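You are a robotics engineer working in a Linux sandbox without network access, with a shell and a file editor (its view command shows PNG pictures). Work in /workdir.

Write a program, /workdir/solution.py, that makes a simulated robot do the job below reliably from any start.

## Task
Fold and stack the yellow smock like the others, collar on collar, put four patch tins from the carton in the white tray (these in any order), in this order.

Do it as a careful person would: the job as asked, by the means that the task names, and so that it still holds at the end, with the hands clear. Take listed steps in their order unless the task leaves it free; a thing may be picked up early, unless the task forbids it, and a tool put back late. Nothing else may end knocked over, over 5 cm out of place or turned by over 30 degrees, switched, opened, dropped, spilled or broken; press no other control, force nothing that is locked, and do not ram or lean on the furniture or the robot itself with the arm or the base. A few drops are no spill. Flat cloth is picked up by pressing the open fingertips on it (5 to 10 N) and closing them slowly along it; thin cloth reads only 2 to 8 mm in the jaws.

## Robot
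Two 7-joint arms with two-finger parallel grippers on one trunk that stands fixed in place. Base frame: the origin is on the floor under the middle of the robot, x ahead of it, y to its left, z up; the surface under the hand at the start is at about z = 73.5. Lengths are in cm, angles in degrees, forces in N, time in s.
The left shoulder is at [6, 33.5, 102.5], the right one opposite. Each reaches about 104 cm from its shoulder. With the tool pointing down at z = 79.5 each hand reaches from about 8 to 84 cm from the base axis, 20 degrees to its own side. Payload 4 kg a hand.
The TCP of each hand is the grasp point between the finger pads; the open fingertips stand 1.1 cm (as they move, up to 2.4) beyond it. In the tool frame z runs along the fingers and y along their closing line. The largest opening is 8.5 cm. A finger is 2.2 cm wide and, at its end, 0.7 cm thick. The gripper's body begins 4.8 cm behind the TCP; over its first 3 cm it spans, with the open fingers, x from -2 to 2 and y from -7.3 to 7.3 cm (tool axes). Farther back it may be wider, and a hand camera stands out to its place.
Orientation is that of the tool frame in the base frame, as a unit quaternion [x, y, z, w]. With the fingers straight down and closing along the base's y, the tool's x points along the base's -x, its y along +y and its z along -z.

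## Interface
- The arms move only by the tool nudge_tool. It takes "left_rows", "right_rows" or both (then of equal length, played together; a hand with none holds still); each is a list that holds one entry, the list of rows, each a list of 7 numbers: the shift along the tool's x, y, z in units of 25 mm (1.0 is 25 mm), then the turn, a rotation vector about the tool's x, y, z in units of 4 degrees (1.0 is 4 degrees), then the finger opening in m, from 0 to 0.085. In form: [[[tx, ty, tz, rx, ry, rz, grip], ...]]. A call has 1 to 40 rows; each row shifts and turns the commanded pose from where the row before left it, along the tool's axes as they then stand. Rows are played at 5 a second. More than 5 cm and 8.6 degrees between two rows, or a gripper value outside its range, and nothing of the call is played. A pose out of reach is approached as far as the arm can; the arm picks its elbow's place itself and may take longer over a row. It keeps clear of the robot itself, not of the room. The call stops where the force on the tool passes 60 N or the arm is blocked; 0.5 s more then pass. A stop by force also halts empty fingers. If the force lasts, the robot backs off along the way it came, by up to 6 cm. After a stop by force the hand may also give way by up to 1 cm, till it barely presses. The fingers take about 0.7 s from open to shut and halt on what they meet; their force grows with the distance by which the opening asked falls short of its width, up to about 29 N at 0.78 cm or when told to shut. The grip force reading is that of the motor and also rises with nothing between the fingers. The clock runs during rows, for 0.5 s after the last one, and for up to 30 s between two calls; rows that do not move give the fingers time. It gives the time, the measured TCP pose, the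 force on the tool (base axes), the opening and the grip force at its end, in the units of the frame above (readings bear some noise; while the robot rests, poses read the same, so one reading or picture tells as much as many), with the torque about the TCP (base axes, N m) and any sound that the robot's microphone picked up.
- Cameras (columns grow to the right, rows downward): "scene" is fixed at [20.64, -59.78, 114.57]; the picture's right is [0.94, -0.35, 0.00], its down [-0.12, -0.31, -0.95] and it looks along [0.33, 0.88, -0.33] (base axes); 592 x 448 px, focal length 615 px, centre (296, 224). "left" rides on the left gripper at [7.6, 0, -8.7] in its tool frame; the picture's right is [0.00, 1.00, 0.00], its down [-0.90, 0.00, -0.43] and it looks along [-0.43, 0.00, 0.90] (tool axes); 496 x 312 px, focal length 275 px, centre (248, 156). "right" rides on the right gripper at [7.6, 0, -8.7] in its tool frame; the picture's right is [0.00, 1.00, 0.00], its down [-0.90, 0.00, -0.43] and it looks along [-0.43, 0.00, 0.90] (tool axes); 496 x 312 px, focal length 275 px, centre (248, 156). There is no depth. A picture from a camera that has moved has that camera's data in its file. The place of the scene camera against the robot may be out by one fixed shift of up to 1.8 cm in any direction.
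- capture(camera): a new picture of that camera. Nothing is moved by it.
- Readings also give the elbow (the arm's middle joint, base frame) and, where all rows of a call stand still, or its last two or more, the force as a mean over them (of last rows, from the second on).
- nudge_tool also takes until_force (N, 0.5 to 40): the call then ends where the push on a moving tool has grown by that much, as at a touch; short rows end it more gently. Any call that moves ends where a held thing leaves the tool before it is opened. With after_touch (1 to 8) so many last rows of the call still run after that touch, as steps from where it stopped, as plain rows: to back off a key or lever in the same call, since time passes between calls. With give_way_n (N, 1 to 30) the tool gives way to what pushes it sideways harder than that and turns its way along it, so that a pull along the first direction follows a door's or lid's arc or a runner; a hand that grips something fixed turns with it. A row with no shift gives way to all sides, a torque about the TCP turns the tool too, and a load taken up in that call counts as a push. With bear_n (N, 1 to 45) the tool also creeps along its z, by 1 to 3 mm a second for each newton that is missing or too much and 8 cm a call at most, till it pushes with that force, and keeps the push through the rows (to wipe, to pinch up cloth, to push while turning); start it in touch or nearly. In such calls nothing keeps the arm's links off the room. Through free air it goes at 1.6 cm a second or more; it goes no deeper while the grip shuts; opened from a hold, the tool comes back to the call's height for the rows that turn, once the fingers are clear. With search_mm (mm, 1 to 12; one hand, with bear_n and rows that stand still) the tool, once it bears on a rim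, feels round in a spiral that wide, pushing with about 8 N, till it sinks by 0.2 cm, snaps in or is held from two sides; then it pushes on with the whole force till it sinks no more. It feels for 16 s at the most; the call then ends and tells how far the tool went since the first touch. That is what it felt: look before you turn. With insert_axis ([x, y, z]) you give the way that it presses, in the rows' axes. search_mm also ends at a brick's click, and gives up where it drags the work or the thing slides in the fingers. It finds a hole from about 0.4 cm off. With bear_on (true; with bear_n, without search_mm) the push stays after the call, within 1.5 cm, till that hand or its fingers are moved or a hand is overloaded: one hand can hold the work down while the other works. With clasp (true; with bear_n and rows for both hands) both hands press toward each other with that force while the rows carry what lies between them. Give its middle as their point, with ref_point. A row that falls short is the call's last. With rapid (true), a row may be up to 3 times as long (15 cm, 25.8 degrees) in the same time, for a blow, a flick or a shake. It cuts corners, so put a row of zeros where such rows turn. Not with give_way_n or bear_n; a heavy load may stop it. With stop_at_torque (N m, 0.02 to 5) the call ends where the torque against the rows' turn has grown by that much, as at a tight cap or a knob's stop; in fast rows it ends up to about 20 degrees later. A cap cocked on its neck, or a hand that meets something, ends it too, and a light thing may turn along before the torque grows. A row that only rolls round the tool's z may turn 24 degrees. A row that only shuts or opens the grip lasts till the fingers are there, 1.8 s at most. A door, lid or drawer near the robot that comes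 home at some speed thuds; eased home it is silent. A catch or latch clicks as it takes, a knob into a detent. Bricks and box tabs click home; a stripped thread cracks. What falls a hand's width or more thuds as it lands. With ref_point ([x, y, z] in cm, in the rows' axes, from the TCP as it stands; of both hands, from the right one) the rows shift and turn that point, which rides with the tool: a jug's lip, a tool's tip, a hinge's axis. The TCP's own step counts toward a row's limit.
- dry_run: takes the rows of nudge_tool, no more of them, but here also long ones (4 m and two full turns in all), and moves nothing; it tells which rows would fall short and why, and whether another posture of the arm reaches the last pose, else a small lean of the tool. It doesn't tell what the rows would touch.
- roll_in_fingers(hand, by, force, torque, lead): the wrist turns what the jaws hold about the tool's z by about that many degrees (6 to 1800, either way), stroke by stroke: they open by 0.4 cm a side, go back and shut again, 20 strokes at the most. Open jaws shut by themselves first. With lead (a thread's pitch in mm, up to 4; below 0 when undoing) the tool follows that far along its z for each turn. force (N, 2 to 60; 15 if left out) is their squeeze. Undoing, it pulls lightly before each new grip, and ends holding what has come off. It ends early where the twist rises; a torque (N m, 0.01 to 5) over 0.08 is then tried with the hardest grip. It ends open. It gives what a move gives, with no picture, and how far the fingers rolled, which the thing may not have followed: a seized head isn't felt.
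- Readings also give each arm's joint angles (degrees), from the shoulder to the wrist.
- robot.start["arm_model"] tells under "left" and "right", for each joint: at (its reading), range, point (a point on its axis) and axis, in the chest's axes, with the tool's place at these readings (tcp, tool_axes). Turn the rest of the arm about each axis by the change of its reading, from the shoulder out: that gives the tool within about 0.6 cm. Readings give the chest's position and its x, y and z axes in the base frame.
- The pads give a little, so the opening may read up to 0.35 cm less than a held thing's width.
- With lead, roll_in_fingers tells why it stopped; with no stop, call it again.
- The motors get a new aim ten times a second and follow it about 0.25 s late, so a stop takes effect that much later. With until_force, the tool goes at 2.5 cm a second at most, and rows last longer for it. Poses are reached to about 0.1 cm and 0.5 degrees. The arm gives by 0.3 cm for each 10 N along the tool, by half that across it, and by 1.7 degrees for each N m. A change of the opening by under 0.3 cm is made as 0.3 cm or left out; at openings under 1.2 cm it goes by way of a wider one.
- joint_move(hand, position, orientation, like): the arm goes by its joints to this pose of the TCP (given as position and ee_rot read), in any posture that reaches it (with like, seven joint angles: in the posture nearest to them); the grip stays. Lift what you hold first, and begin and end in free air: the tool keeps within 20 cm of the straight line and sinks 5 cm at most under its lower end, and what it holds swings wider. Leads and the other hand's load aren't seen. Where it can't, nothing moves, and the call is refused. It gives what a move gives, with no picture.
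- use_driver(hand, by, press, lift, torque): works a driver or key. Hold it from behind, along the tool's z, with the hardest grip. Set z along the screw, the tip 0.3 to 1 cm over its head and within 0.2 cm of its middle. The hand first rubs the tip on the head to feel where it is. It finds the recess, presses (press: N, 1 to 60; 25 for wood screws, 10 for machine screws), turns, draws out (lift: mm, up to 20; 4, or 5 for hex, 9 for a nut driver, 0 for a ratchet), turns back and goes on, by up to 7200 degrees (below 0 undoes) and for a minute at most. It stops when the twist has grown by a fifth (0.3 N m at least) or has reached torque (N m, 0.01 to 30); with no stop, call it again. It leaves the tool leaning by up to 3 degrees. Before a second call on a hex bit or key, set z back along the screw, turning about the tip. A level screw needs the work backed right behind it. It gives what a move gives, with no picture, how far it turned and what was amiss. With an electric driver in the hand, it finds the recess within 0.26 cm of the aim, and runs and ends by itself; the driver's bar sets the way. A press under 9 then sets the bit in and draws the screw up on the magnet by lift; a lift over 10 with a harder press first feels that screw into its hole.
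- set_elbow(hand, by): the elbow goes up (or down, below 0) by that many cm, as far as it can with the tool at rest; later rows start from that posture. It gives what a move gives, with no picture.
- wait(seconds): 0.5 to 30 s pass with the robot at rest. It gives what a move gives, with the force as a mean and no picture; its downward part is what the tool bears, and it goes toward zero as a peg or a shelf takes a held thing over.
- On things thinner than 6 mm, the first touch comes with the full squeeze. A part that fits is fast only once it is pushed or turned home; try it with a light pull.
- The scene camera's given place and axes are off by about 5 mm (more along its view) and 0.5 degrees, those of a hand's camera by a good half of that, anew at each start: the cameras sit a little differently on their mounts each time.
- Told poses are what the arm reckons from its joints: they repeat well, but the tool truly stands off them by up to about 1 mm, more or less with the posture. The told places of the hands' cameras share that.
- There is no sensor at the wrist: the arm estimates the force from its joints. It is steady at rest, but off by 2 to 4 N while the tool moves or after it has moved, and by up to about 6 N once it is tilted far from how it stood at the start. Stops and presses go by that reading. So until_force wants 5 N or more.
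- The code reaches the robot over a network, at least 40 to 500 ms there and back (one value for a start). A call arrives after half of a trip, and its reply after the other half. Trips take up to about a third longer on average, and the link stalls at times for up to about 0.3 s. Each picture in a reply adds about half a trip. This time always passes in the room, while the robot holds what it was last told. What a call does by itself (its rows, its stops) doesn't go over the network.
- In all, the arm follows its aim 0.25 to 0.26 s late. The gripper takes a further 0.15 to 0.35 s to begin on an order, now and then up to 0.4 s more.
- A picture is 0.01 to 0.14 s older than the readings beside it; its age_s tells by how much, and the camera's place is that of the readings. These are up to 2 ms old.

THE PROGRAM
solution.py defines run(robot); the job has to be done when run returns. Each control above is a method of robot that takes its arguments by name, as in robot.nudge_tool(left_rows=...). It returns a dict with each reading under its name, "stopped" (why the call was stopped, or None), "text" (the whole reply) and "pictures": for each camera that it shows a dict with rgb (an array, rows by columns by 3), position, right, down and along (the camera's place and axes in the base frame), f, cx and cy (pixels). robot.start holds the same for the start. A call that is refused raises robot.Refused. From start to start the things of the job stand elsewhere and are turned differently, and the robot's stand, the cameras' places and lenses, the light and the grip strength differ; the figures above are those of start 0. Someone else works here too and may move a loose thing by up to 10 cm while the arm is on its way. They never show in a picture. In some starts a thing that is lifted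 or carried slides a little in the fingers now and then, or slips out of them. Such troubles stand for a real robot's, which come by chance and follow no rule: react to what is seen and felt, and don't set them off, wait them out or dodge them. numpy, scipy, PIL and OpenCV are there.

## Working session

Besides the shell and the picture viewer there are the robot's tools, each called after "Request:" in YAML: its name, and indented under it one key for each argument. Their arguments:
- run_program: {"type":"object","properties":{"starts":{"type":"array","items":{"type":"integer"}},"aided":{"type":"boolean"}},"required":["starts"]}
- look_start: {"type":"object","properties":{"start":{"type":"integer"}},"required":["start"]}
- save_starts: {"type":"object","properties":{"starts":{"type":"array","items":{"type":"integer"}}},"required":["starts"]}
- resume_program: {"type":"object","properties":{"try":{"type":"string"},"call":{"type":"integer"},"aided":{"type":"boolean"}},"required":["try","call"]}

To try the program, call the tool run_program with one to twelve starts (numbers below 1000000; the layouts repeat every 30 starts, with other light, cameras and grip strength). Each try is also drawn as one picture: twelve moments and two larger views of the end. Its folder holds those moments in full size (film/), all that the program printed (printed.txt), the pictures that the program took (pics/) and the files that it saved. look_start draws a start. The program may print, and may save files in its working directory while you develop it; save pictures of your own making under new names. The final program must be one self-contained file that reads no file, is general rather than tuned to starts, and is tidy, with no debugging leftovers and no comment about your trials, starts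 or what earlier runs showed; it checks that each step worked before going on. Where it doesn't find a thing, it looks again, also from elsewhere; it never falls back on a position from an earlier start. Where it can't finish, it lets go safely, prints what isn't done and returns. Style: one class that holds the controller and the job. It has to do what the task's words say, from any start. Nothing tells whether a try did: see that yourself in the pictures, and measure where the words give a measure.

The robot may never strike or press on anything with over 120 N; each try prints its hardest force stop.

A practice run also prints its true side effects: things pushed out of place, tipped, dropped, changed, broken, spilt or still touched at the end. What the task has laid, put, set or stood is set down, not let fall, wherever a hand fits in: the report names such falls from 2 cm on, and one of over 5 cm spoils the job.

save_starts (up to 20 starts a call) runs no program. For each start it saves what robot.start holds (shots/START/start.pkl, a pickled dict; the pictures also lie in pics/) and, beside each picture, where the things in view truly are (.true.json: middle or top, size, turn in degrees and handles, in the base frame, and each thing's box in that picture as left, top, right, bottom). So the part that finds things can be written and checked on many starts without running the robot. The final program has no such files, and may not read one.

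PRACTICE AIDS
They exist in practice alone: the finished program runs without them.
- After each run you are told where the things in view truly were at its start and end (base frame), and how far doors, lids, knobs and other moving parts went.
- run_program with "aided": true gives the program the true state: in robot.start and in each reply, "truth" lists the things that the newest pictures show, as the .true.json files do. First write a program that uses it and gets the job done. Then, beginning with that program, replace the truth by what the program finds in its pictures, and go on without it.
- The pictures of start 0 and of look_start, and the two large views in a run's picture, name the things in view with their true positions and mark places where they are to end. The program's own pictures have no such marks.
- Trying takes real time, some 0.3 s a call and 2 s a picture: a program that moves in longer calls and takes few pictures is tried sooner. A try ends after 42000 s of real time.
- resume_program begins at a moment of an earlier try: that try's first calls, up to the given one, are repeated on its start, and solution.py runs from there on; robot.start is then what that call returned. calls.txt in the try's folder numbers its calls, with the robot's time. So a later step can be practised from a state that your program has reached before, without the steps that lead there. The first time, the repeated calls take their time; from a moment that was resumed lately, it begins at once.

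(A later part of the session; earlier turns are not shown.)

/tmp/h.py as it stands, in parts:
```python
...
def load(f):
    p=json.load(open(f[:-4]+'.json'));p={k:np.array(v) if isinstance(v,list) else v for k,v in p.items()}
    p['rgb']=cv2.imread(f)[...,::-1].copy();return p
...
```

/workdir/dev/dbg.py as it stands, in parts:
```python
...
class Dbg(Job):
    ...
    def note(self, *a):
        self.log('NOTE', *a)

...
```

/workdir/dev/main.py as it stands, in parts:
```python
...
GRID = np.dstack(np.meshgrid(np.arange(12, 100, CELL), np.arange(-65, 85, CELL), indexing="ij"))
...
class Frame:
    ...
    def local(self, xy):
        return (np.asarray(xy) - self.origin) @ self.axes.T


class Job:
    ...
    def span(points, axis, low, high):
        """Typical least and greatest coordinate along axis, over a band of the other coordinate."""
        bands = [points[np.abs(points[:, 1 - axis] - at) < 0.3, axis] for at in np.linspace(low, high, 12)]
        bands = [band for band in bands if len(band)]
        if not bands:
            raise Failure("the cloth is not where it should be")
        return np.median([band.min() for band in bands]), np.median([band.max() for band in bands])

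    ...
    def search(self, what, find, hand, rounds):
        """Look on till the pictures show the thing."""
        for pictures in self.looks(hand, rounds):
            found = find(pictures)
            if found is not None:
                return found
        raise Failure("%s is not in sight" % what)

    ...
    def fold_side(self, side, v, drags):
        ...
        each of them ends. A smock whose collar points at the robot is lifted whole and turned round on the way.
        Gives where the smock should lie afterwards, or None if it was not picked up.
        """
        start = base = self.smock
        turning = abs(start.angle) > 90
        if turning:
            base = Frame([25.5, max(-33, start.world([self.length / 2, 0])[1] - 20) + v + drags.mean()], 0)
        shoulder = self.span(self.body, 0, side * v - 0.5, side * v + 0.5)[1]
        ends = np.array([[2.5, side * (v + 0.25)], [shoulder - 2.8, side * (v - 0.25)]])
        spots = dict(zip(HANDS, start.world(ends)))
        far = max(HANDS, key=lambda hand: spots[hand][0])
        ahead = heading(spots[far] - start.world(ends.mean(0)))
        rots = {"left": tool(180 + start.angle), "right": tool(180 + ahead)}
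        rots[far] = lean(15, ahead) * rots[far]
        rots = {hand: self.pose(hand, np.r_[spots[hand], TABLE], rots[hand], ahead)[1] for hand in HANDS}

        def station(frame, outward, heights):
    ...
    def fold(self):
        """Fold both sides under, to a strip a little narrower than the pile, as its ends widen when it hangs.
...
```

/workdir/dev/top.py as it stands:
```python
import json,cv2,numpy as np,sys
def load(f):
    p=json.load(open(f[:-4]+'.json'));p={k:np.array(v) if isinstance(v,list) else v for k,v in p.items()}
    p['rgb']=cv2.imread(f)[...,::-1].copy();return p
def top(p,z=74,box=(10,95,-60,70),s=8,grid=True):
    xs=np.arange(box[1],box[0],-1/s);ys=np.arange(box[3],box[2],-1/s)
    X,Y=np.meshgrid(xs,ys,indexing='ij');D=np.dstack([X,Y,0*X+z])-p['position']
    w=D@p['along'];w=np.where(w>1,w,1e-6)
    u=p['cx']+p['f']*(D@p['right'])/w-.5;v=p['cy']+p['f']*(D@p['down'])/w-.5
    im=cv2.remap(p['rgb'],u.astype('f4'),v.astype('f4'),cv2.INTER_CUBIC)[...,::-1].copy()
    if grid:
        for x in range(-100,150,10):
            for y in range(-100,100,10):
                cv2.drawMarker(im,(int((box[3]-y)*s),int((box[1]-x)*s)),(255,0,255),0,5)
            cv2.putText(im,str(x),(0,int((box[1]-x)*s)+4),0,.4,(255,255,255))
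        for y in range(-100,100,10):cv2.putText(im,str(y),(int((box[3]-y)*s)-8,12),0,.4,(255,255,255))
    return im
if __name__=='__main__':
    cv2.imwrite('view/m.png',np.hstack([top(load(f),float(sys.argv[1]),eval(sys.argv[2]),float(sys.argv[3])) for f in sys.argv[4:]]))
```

```bash
cd /workdir; cat /tmp/tab.py; python3 /tmp/tab.py; cat dev/dbg.py; cat dev/mk.sh; cat dev/h9.py; cat dev/h10.py; cat dev/var.sh
```

```text
import re,glob
T={3,4,5,6,8,9,11,14,19,21,22,23,24,27,28,29}
for f in sorted(glob.glob('/workdir/runs/01[129]_*/log.txt')):
    n=int(re.search(r'start(\d+)',f).group(1));L=open(f).read().split('\n')
    two=[(i,re.findall(r' o([\d.]+) ',l),l) for i,l in enumerate(L) if l.startswith('[') and ' r[' in l and ' l[' in l]
    held=[(i,o,l) for i,o,l in two if float(o[0])<1.5 and float(o[1])<1.5]
    if not held: continue
    g=[held[0]]
    for h in held[1:]:
        if h[0]-g[-1][0]<=2:g.append(h)
        else:break
    e=next((l for l in L if l.startswith('NOTE fold') or l.startswith('NOTE edges')),'')
    m=re.findall(r'-?\d+\.\d+',e.split('[[')[1] if '[[' in e else '')
    hem=m[5] if 'edges' in e else m[1] if m else '?'
    if n%30 in T: print(f[14:17],n,'L',[h[1][0] for h in g],'R',[h[1][1] for h in g][:2],'F',re.findall(r'F(\[[^]]*\])',g[1][2]),'dt',re.search(r'\+([\d.]+)s',g[0][2]).group(1),'hem',hem)
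    elif f[14:17]!='011': print('   ',n,'L',[h[1][0] for h in g],end=';')
011 34 L ['0.36', '0.36', '0.36', '0.36'] R ['0.72', '0.4'] F ['[1.5, 0.8, -1.4]', '[-3.1, -2.2, -1.5]'] dt 7.1 hem 18.1
011 35 L ['0.69', '0.28', '0.28', '0.28'] R ['0.37', '0.37'] F ['[0.9, 0.6, -0.8]', '[-1.4, 0.7, -0.4]'] dt 6.7 hem 17.5
011 36 L ['0.82', '0.33', '0.33', '0.33'] R ['0.36', '0.33'] F ['[1.4, -0.1, -1.2]', '[0.0, 0.3, -2.1]'] dt 2.8 hem 16.0
011 38 L ['0.29', '0.29', '0.29', '0.29', '0.29'] R ['0.33', '0.29'] F ['[2.1, -0.3, -0.2]', '[-2.0, -1.4, -1.4]'] dt 3.5 hem 18.2
011 54 L ['0.44', '0.32', '0.32', '0.32'] R ['0.68', '0.32'] F ['[5.8, 1.0, 1.9]', '[-1.8, -0.8, 0.9]'] dt 2.5 hem 18.3
    62 L ['0.68', '0.65', '0.65'];012 65 L ['0.38', '0.35', '0.35', '0.35'] R ['0.35', '0.32'] F ['[0.5, 0.3, 0.5]', '[-3.9, -0.6, -0.7]'] dt 6.9 hem 17.9
012 66 L ['0.38', '0.35', '0.35', '0.35'] R ['0.8', '0.38'] F ['[2.2, 1.0, 0.8]', '[-1.4, -0.5, -1.5]'] dt 2.9 hem 17.8
    67 L ['0.41', '0.41', '0.41'];012 69 L ['0.35', '0.32', '0.32', '0.32'] R ['0.35', '0.35'] F ['[1.6, -0.2, -0.7]', '[-0.4, 0.5, -1.6]'] dt 2.9 hem 17.9
012 71 L ['0.76', '0.28', '0.28', '0.32'] R ['0.4', '0.36'] F ['[0.4, -0.2, 1.0]', '[-1.6, -0.1, -0.6]'] dt 6.8 hem 18.2
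    73 L ['0.36', '0.36', '0.36'];012 74 L ['0.38', '0.35', '0.35', '0.35'] R ['0.7', '0.32'] F ['[2.4, 0.8, -1.7]', '[-1.4, 0.6, -1.2]'] dt 7.4 hem 17.9
    76 L ['0.8', '0.76', '0.76'];    78 L ['0.79', '0.79', '0.79'];012 79 L ['0.36', '0.32', '0.32', '0.32'] R ['0.36', '0.36'] F ['[3.2, 1.8, 0.7]', '[-1.0, 0.6, -0.2]'] dt 6.8 hem 18.2
    86 L ['0.82', '0.82', '0.82'];    182 L ['0.25', '0.25', '0.25'];019 185 L ['0.73', '0.28', '0.28', '0.28'] R ['0.35', '0.32'] F ['[2.0, -0.1, -1.0]', '[-1.5, 0.7, -0.8]'] dt 7.8 hem 18.4
019 189 L ['0.79', '0.29', '0.32', '0.32'] R ['0.32', '0.32'] F ['[2.9, 0.2, -1.4]', '[-1.2, -1.8, -0.4]'] dt 3.5 hem 16.1
    193 L ['0.81', '0.81', '0.81'];    197 L ['0.85', '0.8', '0.8'];    198 L ['0.65', '0.6', '0.6'];019 199 L ['0.73', '0.26', '0.26', '0.26'] R ['0.4', '0.36'] F ['[1.1, -0.7, -0.9]', '[0.5, 1.5, -0.3]'] dt 6.6 hem 16.6
    200 L ['0.36', '0.36', '0.36'];019 203 L ['0.29', '0.23', '0.23', '0.23'] R ['0.4', '0.36'] F ['[2.5, 2.0, 1.6]', '[-1.1, -0.8, -0.3]'] dt 10.8 hem 16.1
019 204 L ['0.36', '0.33', '0.33', '0.33'] R ['0.33', '0.33'] F ['[3.6, 0.0, -1.3]', '[-1.6, -0.8, -0.9]'] dt 3.6 hem 18.5
019 208 L ['0.8', '0.27', '0.32', '0.32'] R ['0.4', '0.36'] F ['[1.0, 1.2, -2.0]', '[-0.9, -0.7, -1.9]'] dt 7.0 hem 17.6
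019 209 L ['0.39', '0.36', '0.36', '0.36'] R ['0.39', '0.39'] F ['[3.8, 0.4, -1.7]', '[-3.5, -1.4, -2.9]'] dt 6.7 hem 17.9


import time
class Dbg(Job):
    def move(self, ways, **kw):
        t, c = time.time(), self.state["clock"]
        ok = super().move(ways, **kw)
        L = self.state
        self.log(f"[{L['clock']:.1f} +{L['clock']-c:.1f}s real {time.time()-t:.0f}]", *[f"{h[0]}{np.round(L[h+'_position'],1).tolist()} F{L[h+'_contact_force']} o{L[h+'_opening']} J{np.round(L[h+'_joint angles']).astype(int).tolist()}" for h in ways], L.get("sound") or "")
        if not ok and "until_force" not in kw:
            self.note("SHORT", L["clock"], L["stopped"], *[l[:230] for l in L["text"].split("\n") if "reach" in l])
        return ok

    def jump(self, hand, *a, **k):
        c = self.state["clock"]
        super().jump(hand, *a, **k)
        self.log("jump", hand, round(self.state["clock"] - c, 1), self.state[hand + "_joint angles"], self.state["stopped"])

    def note(self, *a):
        self.log('NOTE', *a)

    def log(self, *a):
        with open("log.txt", "a") as f:
            print(*a, file=f)

    def picture(self, cam):
        r = self.robot.capture(camera=cam)
        for x in things(r):
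            if x["name"] == "yellow rain smock":
                self.true = x
            if x["name"] == "patch tin":
                self.__dict__.setdefault("tt", {})[tuple(np.round(x["centre"]))] = x
        return r["pictures"][cam]

    def see_tins(self, places):
        self.tt, c = {}, self.state["clock"]
        tins, tray = super().see_tins(places)
        T = list(self.tt.values())
        self.note("see", round(self.state["clock"] - c), "tray", tray.origin.round(1), *["%s t%d/%.1f w%.1f" % (t.xy.round(), t.lie.tilt, t.lie.middle, self.beyond_wall(t.xy, tray)) for t in tins if t.lie != FLAT or abs(self.beyond_wall(t.xy, tray)) < 2.5],
                  "n", len(tins), "in", sum(self.beyond_wall(t.xy, tray) < -2 for t in tins), "TRUE", [(np.round(x["centre"], 1).tolist(), x["tilt"]) for x in T if x["tilt"] > 3 or x["centre"][2] > 75.5])
        return tins, tray

    def take_tin(self, tin, others, tray):
        r = super().take_tin(tin, others, tray)
        if not r or tin.lie != FLAT:
            self.note("take", tin.lie[:2], r, self.state["left_opening"])
        return r

def things(r):
    t = r.get("truth") or []
    return t["things"] if isinstance(t, dict) else t

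def layout(robot):
    T = things(robot.start)
    x = [x for x in T if x["name"] == "yellow rain smock"][0]
    p = max((x for x in T if x["name"] == "folded rain smock"), key=lambda x: x["centre"][2])
    key = np.r_[x["neck"][:2], x["centre"][:2], p["centre"][:2]]
    return min(KEYS, key=lambda k: np.linalg.norm(KEYS[k] - key))
#!/bin/bash
cd /workdir
python3 - <<'Q' > dev/keys.py
import pickle,glob,json
K={}
for n in range(30):
    st=pickle.load(open(f'shots/{n}/start.pkl','rb'))
    x=[x for f in glob.glob(f'shots/{n}/**/*.true.json',recursive=True) for x in json.load(open(f))['things'] if x['name']=='yellow rain smock'][0]
    p=max([x for f in glob.glob(f'shots/{n}/**/*.true.json',recursive=True) for x in json.load(open(f))['things'] if x['name']=='folded rain smock'],key=lambda x:x['centre'][2])
    K[n]=x['neck'][:2]+x['centre'][:2]+p['centre'][:2]
print("KEYS =",K)
Q
sed '/^def run(robot)/,$d' dev/main.py | cat - dev/dbg.py dev/keys.py $1 > solution.py
python3 -c "import solution"
class Dropper(Dbg):
    count = 0
    def put_tin(j, tray, others, margin):
        j.count += 1
        if j.count not in j.when:
            return super().put_tin(tray, others, margin)
        rng, tin = j.rng, j.tips("left")[:2]
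        goal, yaw = j.free_place(tray, others, margin)
        rot = tool(180 + yaw, 20, yaw)
        line = [tin + (goal - tin) * s for s in np.linspace(0, 1, 200)]
        edge = next(p for p in line if j.beyond_wall(p, tray) < 0)
        d = (goal - tin) / np.linalg.norm(goal - tin)
        place = edge + d * (rng.uniform(-2.6, 1.8) if rng.random() < 0.75 else rng.uniform(-12, -3))
        step = rng.choice([0.01, 1.0, 1.5])
        j.move({"left": [j.over_tin(place - d * step * 2.5, rot, 4.6)]}, step=2.5)
        j.move({"left": [j.over_tin(place + d * step * (i - 1.5), rot, 4.6 + 0.5 * max(0, i - 2)) + (5.6 if i > 0 else 4.3,) for i in range(4)]}, step=2.5)
        j.note("DROP")

    def set_aside(j, tin, others):
        super().set_aside(tin, others)
        j.picture("scene")

    def track_smock(j, guess):
        super().track_smock(guess)
        c = j.smock.local(GRID[j.mask])
        j.note("edges", np.array([j.span(c, 1, u, u + 8) for u in range(2, 35, 8)]).round(1).T.tolist(), round(j.smock.angle))

    def fill_tray(j):
        if j.flip:
            j.when = ()
            for k in range(2):
                tins, tray = j.see_tins([(65, 50), (65, 25)] + [j.tips("left")[:2]] * k)
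                t = min(tins, key=lambda t: t.xy[1] if k else t.xy[0])
                others = [o.xy for o in tins if o is not t]
                j.move_tin(t._replace(toward=t.toward + 180) if k and t.lie == EDGEWISE else t._replace(lie=UPTURNED), others, tray, 0.7)
        super().fill_tray()

def run(robot):
    j = Dropper(robot)
    j.flip = layout(robot) in (18, 19)
    j.rng = np.random.default_rng(int(abs(robot.start["pictures"]["scene"]["position"][0]) * 1000))
    j.when = (1, 4)
    j.run()
import glob, json, pickle
def load(f):
    p=json.load(open(f[:-4]+'.json'));p={k:np.array(v) if isinstance(v,list) else v for k,v in p.items()}
    p['rgb']=cv2.imread(f)[...,::-1].copy();return p
class Done(Exception): pass
class Replay(Dbg):
    live, carries = False, 0
    def move(j, *a, **k): return super().move(*a, **k) if j.live else True
    def jump(j, *a, **k): return super().jump(*a, **k) if j.live else None
    def go(j, *a, **k): return super().go(*a, **k) if j.live else None
    def picture(j, cam): return super().picture(cam) if j.live else load(j.files[cam].pop(0))
    def pinch(j, *a, **k): return True
    def carry(j, rots, stations, step=2.5):
        j.carries += 1
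        if j.carries == 1: return
        if j.carries == 2:
            j.live, j.grip = True, {h: 0 for h in HANDS}
            turn, tips = stations[-1]
            def st(out, hs):
                out, hs = np.broadcast_to(out, 2), np.broadcast_to(hs, 2)
                return turn, {h: np.array([tips[h][0], tips[h][1] - (22.85, 25.85)[i] - out[i], TABLE + hs[i]]) for i, h in enumerate(HANDS)}
            def snap(): [j.picture(c) for c in ("left", "scene")]
            snap()
            for leg in PATH:
                Job.carry(j, rots, [st(*a) for a in leg], 3); snap()
            stations = stations[-1:]
        super().carry(rots, stations, step)
    def track_smock(j, guess):
        super().track_smock(guess)
        c = j.smock.local(GRID[j.mask])
        print("edges", np.array([j.span(c, 1, u, u + 4) for u in range(0, 35, 8)]).round(1).T.tolist(), round(j.smock.angle))
        raise Done
def run(robot):
    class R:
        start = {**pickle.load(open('/workdir/shots/%d/start.pkl' % (START % 30), 'rb')), **robot.start}
        def __getattr__(s, k): return getattr(robot, k)
    j = Replay(R())
    j.files = {h: sorted(glob.glob('/workdir/runs/019_start%d/pics/*_%s.png' % (START, h)))[1:] for h in HANDS}
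    try: j.fold()
    except Done: pass
#!/bin/bash
# var.sh START PATH  => solution.py = resume harness for the lay-down after the turn
cd /workdir; (cat dev/h10.py; echo "START = $1"; echo "PATH = $2") > /tmp/h.py; bash dev/mk.sh /tmp/h.py
```

```bash
cd /workdir; ls runs | tr '\n' ' ' | head -c 3000; echo; ls runs/019_start189; head -60 runs/019_start189/calls.txt | cut -c1-220; nproc
```

```text
002_start1 004_start0 005_start1 006_start1 006_start2 006_start25 007_start12 007_start2 007_start25 007_start8 008_start1 008_start12 008_start13 008_start16 008_start2 008_start25 008_start26 008_start7 009_start1 009_start12 009_start13 009_start16 009_start18 009_start2 009_start22 009_start25 009_start26 009_start27 009_start3 009_start8 010_start1 010_start12 010_start13 010_start16 010_start2 010_start20 010_start22 010_start24 010_start3 010_start8 011_start30 011_start34 011_start35 011_start36 011_start37 011_start38 011_start40 011_start45 011_start47 011_start48 011_start54 011_start55 012_start62 012_start65 012_start66 012_start67 012_start69 012_start71 012_start73 012_start74 012_start76 012_start78 012_start79 012_start86 013_start90 013_start91 013_start92 013_start93 013_start94 013_start95 013_start96 013_start97 014_start102 014_start105 014_start108 014_start109 014_start110 014_start114 014_start120 014_start122 014_start123 014_start127 015_start101 015_start103 015_start105 015_start108 015_start109 015_start110 015_start114 015_start116 015_start122 015_start127 016_start150 016_start151 016_start153 016_start154 016_start158 016_start160 016_start162 016_start165 016_start171 016_start172 016_start175 016_start177 017_start172 018_start172 019_start182 019_start185 019_start189 019_start193 019_start197 019_start198 019_start199 019_start200 019_start203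 019_start204 019_start208 019_start209 020_start189 021_start189 
calls.txt
film
film.png
log.txt
pics
printed.txt
solution.py
1 1.1 s nudge_tool
2 10.1 s joint_move
3 20.0 s joint_move
4 21.2 s nudge_tool
5 21.6 s capture
6 23.9 s nudge_tool
7 24.4 s capture
8 26.0 s nudge_tool
9 26.4 s capture
10 28.2 s nudge_tool
11 28.7 s capture
12 30.8 s nudge_tool
13 31.2 s capture
14 33.3 s nudge_tool
15 33.8 s capture
16 37.4 s joint_move
17 45.6 s joint_move
18 46.0 s capture
19 46.6 s capture
20 49.1 s nudge_tool
21 50.9 s nudge_tool
22 54.4 s nudge_tool
23 63.1 s nudge_tool
24 67.4 s nudge_tool
25 71.8 s nudge_tool
26 74.4 s nudge_tool
27 77.4 s nudge_tool
28 82.5 s nudge_tool
29 93.0 s joint_move
30 93.4 s capture
31 95.7 s nudge_tool
32 96.2 s capture
33 101.8 s joint_move
34 107.4 s joint_move
35 107.9 s capture
36 108.7 s capture
37 111.1 s nudge_tool
38 113.0 s nudge_tool
39 120.0 s nudge_tool
40 123.3 s nudge_tool
41 127.6 s nudge_tool
42 129.7 s nudge_tool
43 132.0 s nudge_tool
44 136.3 s nudge_tool
45 138.6 s nudge_tool
46 139.0 s capture
47 141.1 s nudge_tool
48 141.5 s capture
49 143.9 s nudge_tool
50 144.3 s capture
51 155.0 s joint_move
52 162.3 s joint_move
53 162.7 s capture
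54 163.3 s capture
55 166.1 s nudge_tool
56 168.0 s nudge_tool
57 176.3 s nudge_tool
58 178.4 s nudge_tool
59 185.0 s nudge_tool
60 188.5 s nudge_tool
2
```

```bash
cd /workdir; python3 - <<'Q'
import json,glob
for f in glob.glob('shots/9/**/*.true.json',recursive=True):
    for x in json.load(open(f))['things']:
        if x['name']=='yellow rain smock': print(f,x)
Q
head -30 runs/019_start189/log.txt | cut -c1-260; tail -20 runs/019_start189/printed.txt | cut -c1-300; cat dev/edges.py
```

```text
shots/9/pics/000_scene.true.json {'name': 'yellow rain smock', 'centre': [49.2, -12.0, 73.9], 'corners': [[74.9, -30.4, 74.2], [75.3, 5.3, 74.7], [37.1, 15.3, 74.5], [36.5, -39.1, 74.5]], 'top_z': 75.6, 'own_corners': [[74.9, -30.4, 74.2], [75.3, 5.3, 74.7], [37.1, 15.3, 74.5], [36.5, -39.1, 74.5]], 'lies_open': 1.0, 'neck': [26.8, -11.8, 73.7], 'box': [151, 270, 479, 447]}
shots/9/pics/000_right.true.json {'name': 'yellow rain smock', 'centre': [49.2, -12.0, 73.9], 'corners': [[74.9, -30.4, 74.2], [75.3, 5.3, 74.7], [37.1, 15.3, 74.5], [36.5, -39.1, 74.5]], 'top_z': 75.6, 'own_corners': [[74.9, -30.4, 74.2], [75.3, 5.3, 74.7], [37.1, 15.3, 74.5], [36.5, -39.1, 74.5]], 'lies_open': 1.0, 'neck': [26.8, -11.8, 73.7], 'box': [0, 0, 397, 291]}
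shots/9/pics/000_left.true.json {'name': 'yellow rain smock', 'centre': [49.2, -12.0, 73.9], 'corners': [[74.9, -30.4, 74.2], [75.3, 5.3, 74.7], [37.1, 15.3, 74.5], [36.5, -39.1, 74.5]], 'top_z': 75.6, 'own_corners': [[74.9, -30.4, 74.2], [75.3, 5.3, 74.7], [37.1, 15.3, 74.5], [36.5, -39.1, 74.5]], 'lies_open': 1.0, 'neck': [26.8, -11.8, 73.7], 'box': [0, 0, 70, 231]}
[1.1 +1.1s real 3] l[49.2, 38.9, 108.0] F[0.9, -1.2, -0.7] o8.53 J[33, 24, 64, 81, -22, 87, -150] r[45.4, -7.3, 108.0] F[-0.2, 0.2, 0.3] o8.53 J[21, 23, -19, 72, 7, 86, 141] 
jump left 9.0 [6.1, 2.5, 12.2, 90.5, -1.1, 82.1, 6.3] None
jump right 9.9 [33.9, 8.9, 0.4, 87.0, 2.6, 80.1, -33.8] None
[21.2 +1.2s real 3] r[39.8, -12.0, 110.2] F[0.7, -1.6, 0.6] o8.53 J[34, 8, 0, 88, 3, 80, -34] 
[23.9 +2.7s real 5] r[59.2, -12.0, 110.2] F[1.6, -0.5, -0.3] o8.53 J[29, 21, 4, 74, 9, 66, -28] 
[26.0 +2.1s real 4] l[41.7, 36.0, 112.1] F[0.4, -1.0, -0.5] o8.53 J[6, 1, 12, 92, -1, 80, 6] 
[28.2 +2.2s real 4] l[46.3, 44.7, 110.1] F[0.0, -1.0, -0.8] o8.53 J[-3, 7, 19, 90, -7, 74, 23] 
[30.8 +2.6s real 5] l[46.3, 24.5, 110.2] F[0.0, 0.6, 0.4] o8.53 J[18, 6, 4, 91, 3, 73, -14] 
[33.3 +2.5s real 6] l[42.8, 35.1, 113.2] F[1.7, 0.0, 0.2] o8.53 J[7, 1, 11, 90, -1, 80, 4] 
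jump right 4.1 [21.5, 25.2, -39.7, 111.5, 20.5, 50.5, -71.8] None
jump left 8.2 [29.4, 62.4, -12.0, 32.0, 19.6, 73.8, 143.3] None
[49.1 +3.5s real 22] l[71.8, -3.6, 77.4] F[1.0, 0.5, 0.5] o4.0 J[29, 69, -11, 41, 21, 59, 139] r[29.6, -3.8, 77.2] F[-1.2, -2.5, -0.1] o4.0 J[32, 39, -26, 119, 35, 30, -84] 
[50.9 +1.8s real 61] l[71.9, -3.8, 76.2] F[1.9, 1.3, 1.4] o4.0 J[29, 70, -11, 42, 21, 58, 139] r[29.6, -3.8, 76.0] F[-0.4, -2.1, 2.2] o4.0 J[34, 40, -24, 120, 36, 27, -86] 
[54.4 +3.5s real 224] l[72.0, -3.9, 76.4] F[0.9, -0.2, 8.2] o0.79 J[29, 70, -11, 41, 21, 58, 139] r[29.8, -3.9, 76.2] F[1.2, -3.0, 7.4] o0.32 J[34, 40, -24, 120, 36, 27, -85] 
[63.1 +8.7s real 292] l[22.0, 8.0, 114.6] F[2.9, 0.2, -1.4] o0.29 J[49, 4, 3, 86, -11, 100, -47] r[63.5, 8.3, 115.2] F[-1.2, -1.8, -0.4] o0.32 J[29, 43, -25, 31, 20, 84, 139] 
[67.4 +4.3s real 161] l[28.8, -4.5, 90.5] F[3.9, -0.5, -0.3] o0.32 J[52, 32, 3, 92, -14, 66, -43] r[70.6, -1.4, 97.4] F[-3.6, -3.1, -1.0] o0.32 J[21, 57, -23, 31, 21, 83, 148] 
[71.8 +4.4s real 167] l[28.5, -32.1, 76.9] F[2.7, -0.8, 1.1] o0.32 J[65, 72, 2, 33, -16, 79, -60] r[71.0, -31.7, 76.9] F[-2.6, -1.0, 2.4] o0.32 J[-8, 64, -23, 56, 22, 64, 168] 
[74.4 +2.6s real 89] l[28.3, -34.0, 80.9] F[1.2, -0.3, 0.3] o2.99 J[66, 69, 2, 33, -17, 78, -60] r[71.1, -33.6, 80.8] F[-1.3, -1.2, 0.1] o2.99 J[-10, 61, -24, 53, 22, 69, 170] 
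[77.4 +3.0s real 9] l[28.3, -33.9, 89.0] F[1.1, 0.6, -1.3] o8.53 J[65, 61, 2, 35, -16, 80, -61] r[71.1, -33.7, 88.8] F[-0.1, -1.3, -0.1] o8.53 J[-9, 57, -25, 48, 21, 79, 172] 
[82.5 +5.1s real 16] l[43.3, 35.9, 113.2] F[-0.1, -0.3, 0.7] o8.53 J[17, 4, 24, 87, -2, 85, 7] 
jump right 10.5 [10.8, 15.5, -0.2, 81.9, 4.7, 61.2, -12.2] None
[95.7 +2.7s real 7] r[39.7, -24.7, 110.1] F[1.4, -1.4, 0.8] o8.53 J[12, 1, -2, 96, 1, 78, -15] 
NOTE edges [[-5.9, -6.2, -6.7, -6.9, -7.0], [16.1, 19.1, 19.3, 23.8, 26.5]] 3
jump right 6.1 [-12.2, 68.0, -82.3, 69.3, 79.0, 82.0, -54.3] None
jump left 5.6 [67.6, 39.4, 2.2, 77.2, -1.6, 63.5, -68.1] None
[111.1 +3.7s real 29] l[27.8, -17.4, 77.2] F[0.6, -1.4, 1.2] o4.0 J[68, 50, 2, 84, -2, 46, -68] r[69.1, -15.7, 77.4] F[0.4, -1.6, -0.9] o3.82 J[-12, 78, -76, 75, 88, 73, -61] 
[113.0 +1.9s real 67] l[27.8, -17.4, 76.0] F[0.1, -1.3, 1.0] o4.0 J[68, 51, 2, 84, -2, 46, -68] r[69.2, -15.7, 76.2] F[1.0, -1.4, 1.0] o3.89 J[-12, 78, -75, 75, 88, 71, -61] 
[120.0 +7.0s real 270] l[27.9, -17.4, 76.2] F[0.4, -0.6, 6.7] o0.29 J[68, 51, 2, 84, -2, 46, -68] r[69.4, -15.6, 76.3] F[0.5, -0.4, 7.4] o0.4 J[-12, 78, -75, 76, 88, 71, -62] 
[123.3 +3.3s real 121] l[28.8, -41.4, 87.9] F[1.7, 1.5, 0.8] o0.29 J[73, 63, 3, 34, -4, 66, -74] r[70.6, -40.6, 95.0] F[-1.2, -1.5, -0.3] o0.36 J[-36, 66, -88, 65, 74, 85, -27] 
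[127.6 +4.3s real 138] l[27.5, -12.3, 76.9] F[1.2, -1.5, 0.3] o0.29 J[66, 45, 2, 95, -2, 40, -66] r[69.0, -13.8, 77.0] F[0.6, -2.6, 2.9] o0.4 J[-10, 77, -74, 75, 87, 71, -62] 
# offline: drags and edges of each fold, from the recorded pictures
import sys;sys.path[:0]=['/workdir/dev']
import glob,numpy as np,main as S,json,pickle
from top import load
run=sys.argv[1]
for s in sys.argv[2:]:
    d=f'runs/{run}_start{s}/pics/'
    P=[(int(f[-13:-10]),load(f)) for f in sorted(glob.glob(d+'*_right.png'))[1:]];G=[]
    for n,p in P:
        if p['position'][2]<108:continue
        if G and n-G[-1][-1][0]<5:G[-1].append((n,p))
        else:G.append([(n,p)])
    if len(G)<3:print(s,'groups',len(G));continue
    j=S.Job.__new__(S.Job);j.rise=j.go=lambda*a:0;j.pile=S.Frame([0,0],0)
    def use(g):j.see_smock=lambda y,l:j.cloths([p for _,p in g],74.2)[0]
    use(G[0][-2:]);j.measure_smock(0)
    half=10.35;turn=abs(j.smock.angle)>90;side,drag=(-1,4.0) if turn else (1,6.5)
    out=[]
    for k,(sd,v) in enumerate(((side,half-2),(-side,half+.1))):
        j.shape=j.shape[sd*j.shape[:,1]<v-2];use(G[1+k])
        m=j.see_smock(0,0);c=S.GRID[m].mean(0)
        g=S.Frame([25.5,c[1]-3],0) if turn and k==0 else S.Frame(j.smock.world([0,sd*((drag if k==0 else dr.mean())+1)]),j.smock.angle)
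        j.track_smock(g);cells=j.smock.local(S.GRID[j.mask])
        e1=np.array([j.span(cells*[1,side],1,u,u+8)[1] for u in range(2,35,8)]);e2=np.array([j.span(cells*[1,-side],1,u,u+8)[1] for u in range(2,35,8)])
        if k==0:dr=np.clip(2*(half+np.array([.2,-.4])-e1[[0,-1]]-[.3,2]),[0,-2],[5,3]);out+=['e1',e1[[0,2,4]].round(1),'drag',dr.round(1)]
        else:out+=['-> e1',e1[[0,2,4]].round(1),'e2',e2.round(1),'ang %.0f'%j.smock.angle]
    print(s,'T' if turn else '-',*out)
```

```bash
cd /workdir; cat > /tmp/tab2.py <<'Q'
import re,glob,json,numpy as np
T={3,4,5,6,8,9,11,14,19,21,22,23,24,27,28,29}
rows=[]
for f in sorted(glob.glob('/workdir/runs/01[129]_*/log.txt')):
    n=int(re.search(r'start(\d+)',f).group(1));L=open(f).read().split('\n')
    x=[x for g in glob.glob(f'/workdir/shots/{n%30}/**/*.true.json',recursive=True) for x in json.load(open(g))['things'] if x['name']=='yellow rain smock'][0]
    c=np.array(x['own_corners'])[:,:2];o=(c[0]+c[1])/2;a=np.array(x['neck'][:2])-o;a/=np.linalg.norm(a);b=np.array([-a[1],a[0]])
    two=[(i,re.findall(r' o([\d.]+) ',l),l) for i,l in enumerate(L) if l.startswith('[') and ' r[' in l and ' l[' in l]
    held=[(i,o_,l) for i,o_,l in two if float(o_[0])<1.5 and float(o_[1])<1.5]
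    if not held: continue
    h=held[0]
    p=np.array(eval(re.search(r' l(\[[^]]*\])',h[2]).group(1)));q=np.array(eval(re.search(r' r(\[[^]]*\])',h[2]).group(1)))
    rows.append((n%30 in T,abs((p[:2]-o)@b),n,(p[:2]-o)@a,p[2],h[1][0],held[1][1][0],abs((q[:2]-o)@b),(q[:2]-o)@a,h[1][1],held[1][1][1]))
for r in sorted(rows): print('T' if r[0] else '-',r[2],'v %.2f u %.2f z %.1f'%(r[1],r[3],r[4]),r[5],r[6],' R v %.2f u %.2f'%r[7:9],r[9],r[10])
Q
python3 /tmp/tab2.py
```

```text
- 182 v 7.99 u 3.04 z 76.2 0.25 0.25  R v 7.95 u 44.85 0.4 0.4
- 76 v 8.04 u 2.61 z 76.1 0.8 0.76  R v 7.77 u 44.84 0.3 0.3
- 62 v 8.08 u 2.54 z 76.1 0.68 0.65  R v 7.95 u 44.45 0.33 0.33
- 197 v 8.13 u 2.60 z 76.1 0.85 0.8  R v 7.86 u 45.09 0.6 0.35
- 193 v 8.14 u 2.63 z 76.1 0.81 0.81  R v 7.85 u 45.04 0.41 0.35
- 40 v 8.18 u 2.06 z 76.2 0.76 0.76  R v 8.20 u 44.26 0.34 0.34
- 45 v 8.20 u 3.08 z 76.2 0.73 0.35  R v 8.05 u 45.18 0.35 0.35
- 47 v 8.21 u 2.90 z 76.1 0.84 0.84  R v 8.05 u 45.10 0.41 0.35
- 86 v 8.26 u 2.51 z 76.1 0.82 0.82  R v 8.08 u 44.81 0.61 0.54
- 200 v 8.27 u 2.88 z 76.1 0.36 0.36  R v 8.21 u 45.29 0.6 0.31
- 48 v 8.32 u 2.44 z 76.2 0.84 0.79  R v 8.11 u 45.01 0.55 0.53
- 37 v 8.42 u 2.45 z 76.1 0.78 0.4  R v 8.42 u 44.82 0.37 0.31
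- 55 v 8.48 u 2.34 z 76.1 0.8 0.76  R v 8.15 u 44.54 0.36 0.36
- 78 v 8.50 u 2.76 z 76.2 0.79 0.79  R v 8.21 u 45.01 0.4 0.4
- 198 v 8.51 u 2.56 z 76.2 0.65 0.6  R v 8.12 u 44.81 0.4 0.4
- 67 v 8.52 u 2.46 z 76.1 0.41 0.41  R v 8.52 u 44.83 0.41 0.41
- 73 v 8.55 u 3.13 z 76.1 0.36 0.36  R v 8.25 u 45.04 0.52 0.52
- 30 v 8.62 u 2.36 z 76.2 0.4 0.4  R v 8.61 u 44.95 0.32 0.32
T 209 v 8.48 u 2.84 z 76.2 0.39 0.36  R v 7.76 u 44.95 0.39 0.39
T 38 v 8.49 u 2.92 z 76.3 0.29 0.29  R v 7.91 u 44.92 0.33 0.29
T 74 v 8.55 u 2.79 z 76.3 0.38 0.35  R v 8.20 u 44.89 0.7 0.32
T 203 v 8.58 u 3.44 z 76.3 0.29 0.23  R v 8.18 u 45.64 0.4 0.36
T 34 v 8.60 u 2.87 z 76.2 0.36 0.36  R v 7.97 u 45.07 0.72 0.4
T 189 v 8.60 u 3.23 z 76.4 0.79 0.29  R v 7.95 u 45.43 0.32 0.32
T 204 v 8.65 u 2.70 z 76.2 0.36 0.33  R v 8.02 u 45.41 0.33 0.33
T 71 v 8.66 u 3.24 z 76.2 0.76 0.28  R v 8.15 u 45.56 0.4 0.36
T 35 v 8.69 u 2.90 z 76.2 0.69 0.28  R v 8.36 u 44.95 0.37 0.37
T 54 v 8.74 u 2.81 z 76.3 0.44 0.32  R v 8.02 u 45.41 0.68 0.32
T 36 v 8.79 u 3.32 z 76.3 0.82 0.33  R v 8.11 u 45.42 0.36 0.33
T 79 v 8.79 u 2.89 z 76.1 0.36 0.32  R v 8.17 u 45.37 0.36 0.36
T 199 v 8.80 u 3.09 z 76.3 0.73 0.26  R v 8.06 u 45.17 0.4 0.36
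T 208 v 8.85 u 3.23 z 76.2 0.8 0.27  R v 8.14 u 45.52 0.4 0.36
T 185 v 8.90 u 2.99 z 76.3 0.73 0.28  R v 8.39 u 45.35 0.35 0.32
T 65 v 9.04 u 3.48 z 76.3 0.38 0.35  R v 8.39 u 45.35 0.35 0.32
T 69 v 9.10 u 3.34 z 76.3 0.35 0.32  R v 8.55 u 45.24 0.35 0.35
T 66 v 9.29 u 3.12 z 76.4 0.38 0.35  R v 9.01 u 44.92 0.8 0.38
```

```bash
cd /workdir; python3 - <<'Q'
s=open('dev/main.py').read()
s=s.replace("ends = np.array([[2.5, side * (v + 0.25)],","ends = np.array([[1.8 if turning else 2.5, side * (v + 0.25)],")
open('dev/main.py','w').write(s)
Q
cat > dev/h11.py <<'Q'
class Done(Exception): pass
class First(Dbg):
    def pinch(j, *a, **k):
        r = super().pinch(*a, **k)
        j.out = [j.state["left_opening"], j.state["right_opening"]]
        return r
    def release(j, *a, **k):
        j.out += [j.state["left_opening"], j.state["right_opening"]]
        super().release(*a, **k)
    def track_smock(j, guess):
        super().track_smock(guess)
        c = j.smock.local(GRID[j.mask])
        j.note("edges", np.array([j.span(c, 1, u, u + 8) for u in range(2, 35, 8)]).round(1).T.tolist(), round(j.smock.angle))
        print(j.out, "hem %.1f" % j.span(c, 1, 2, 10)[1])
        raise Done
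def run(robot):
    try: First(robot).fold()
    except Done: pass
Q
bash dev/mk.sh dev/h11.py
```

```text
(no output)
```

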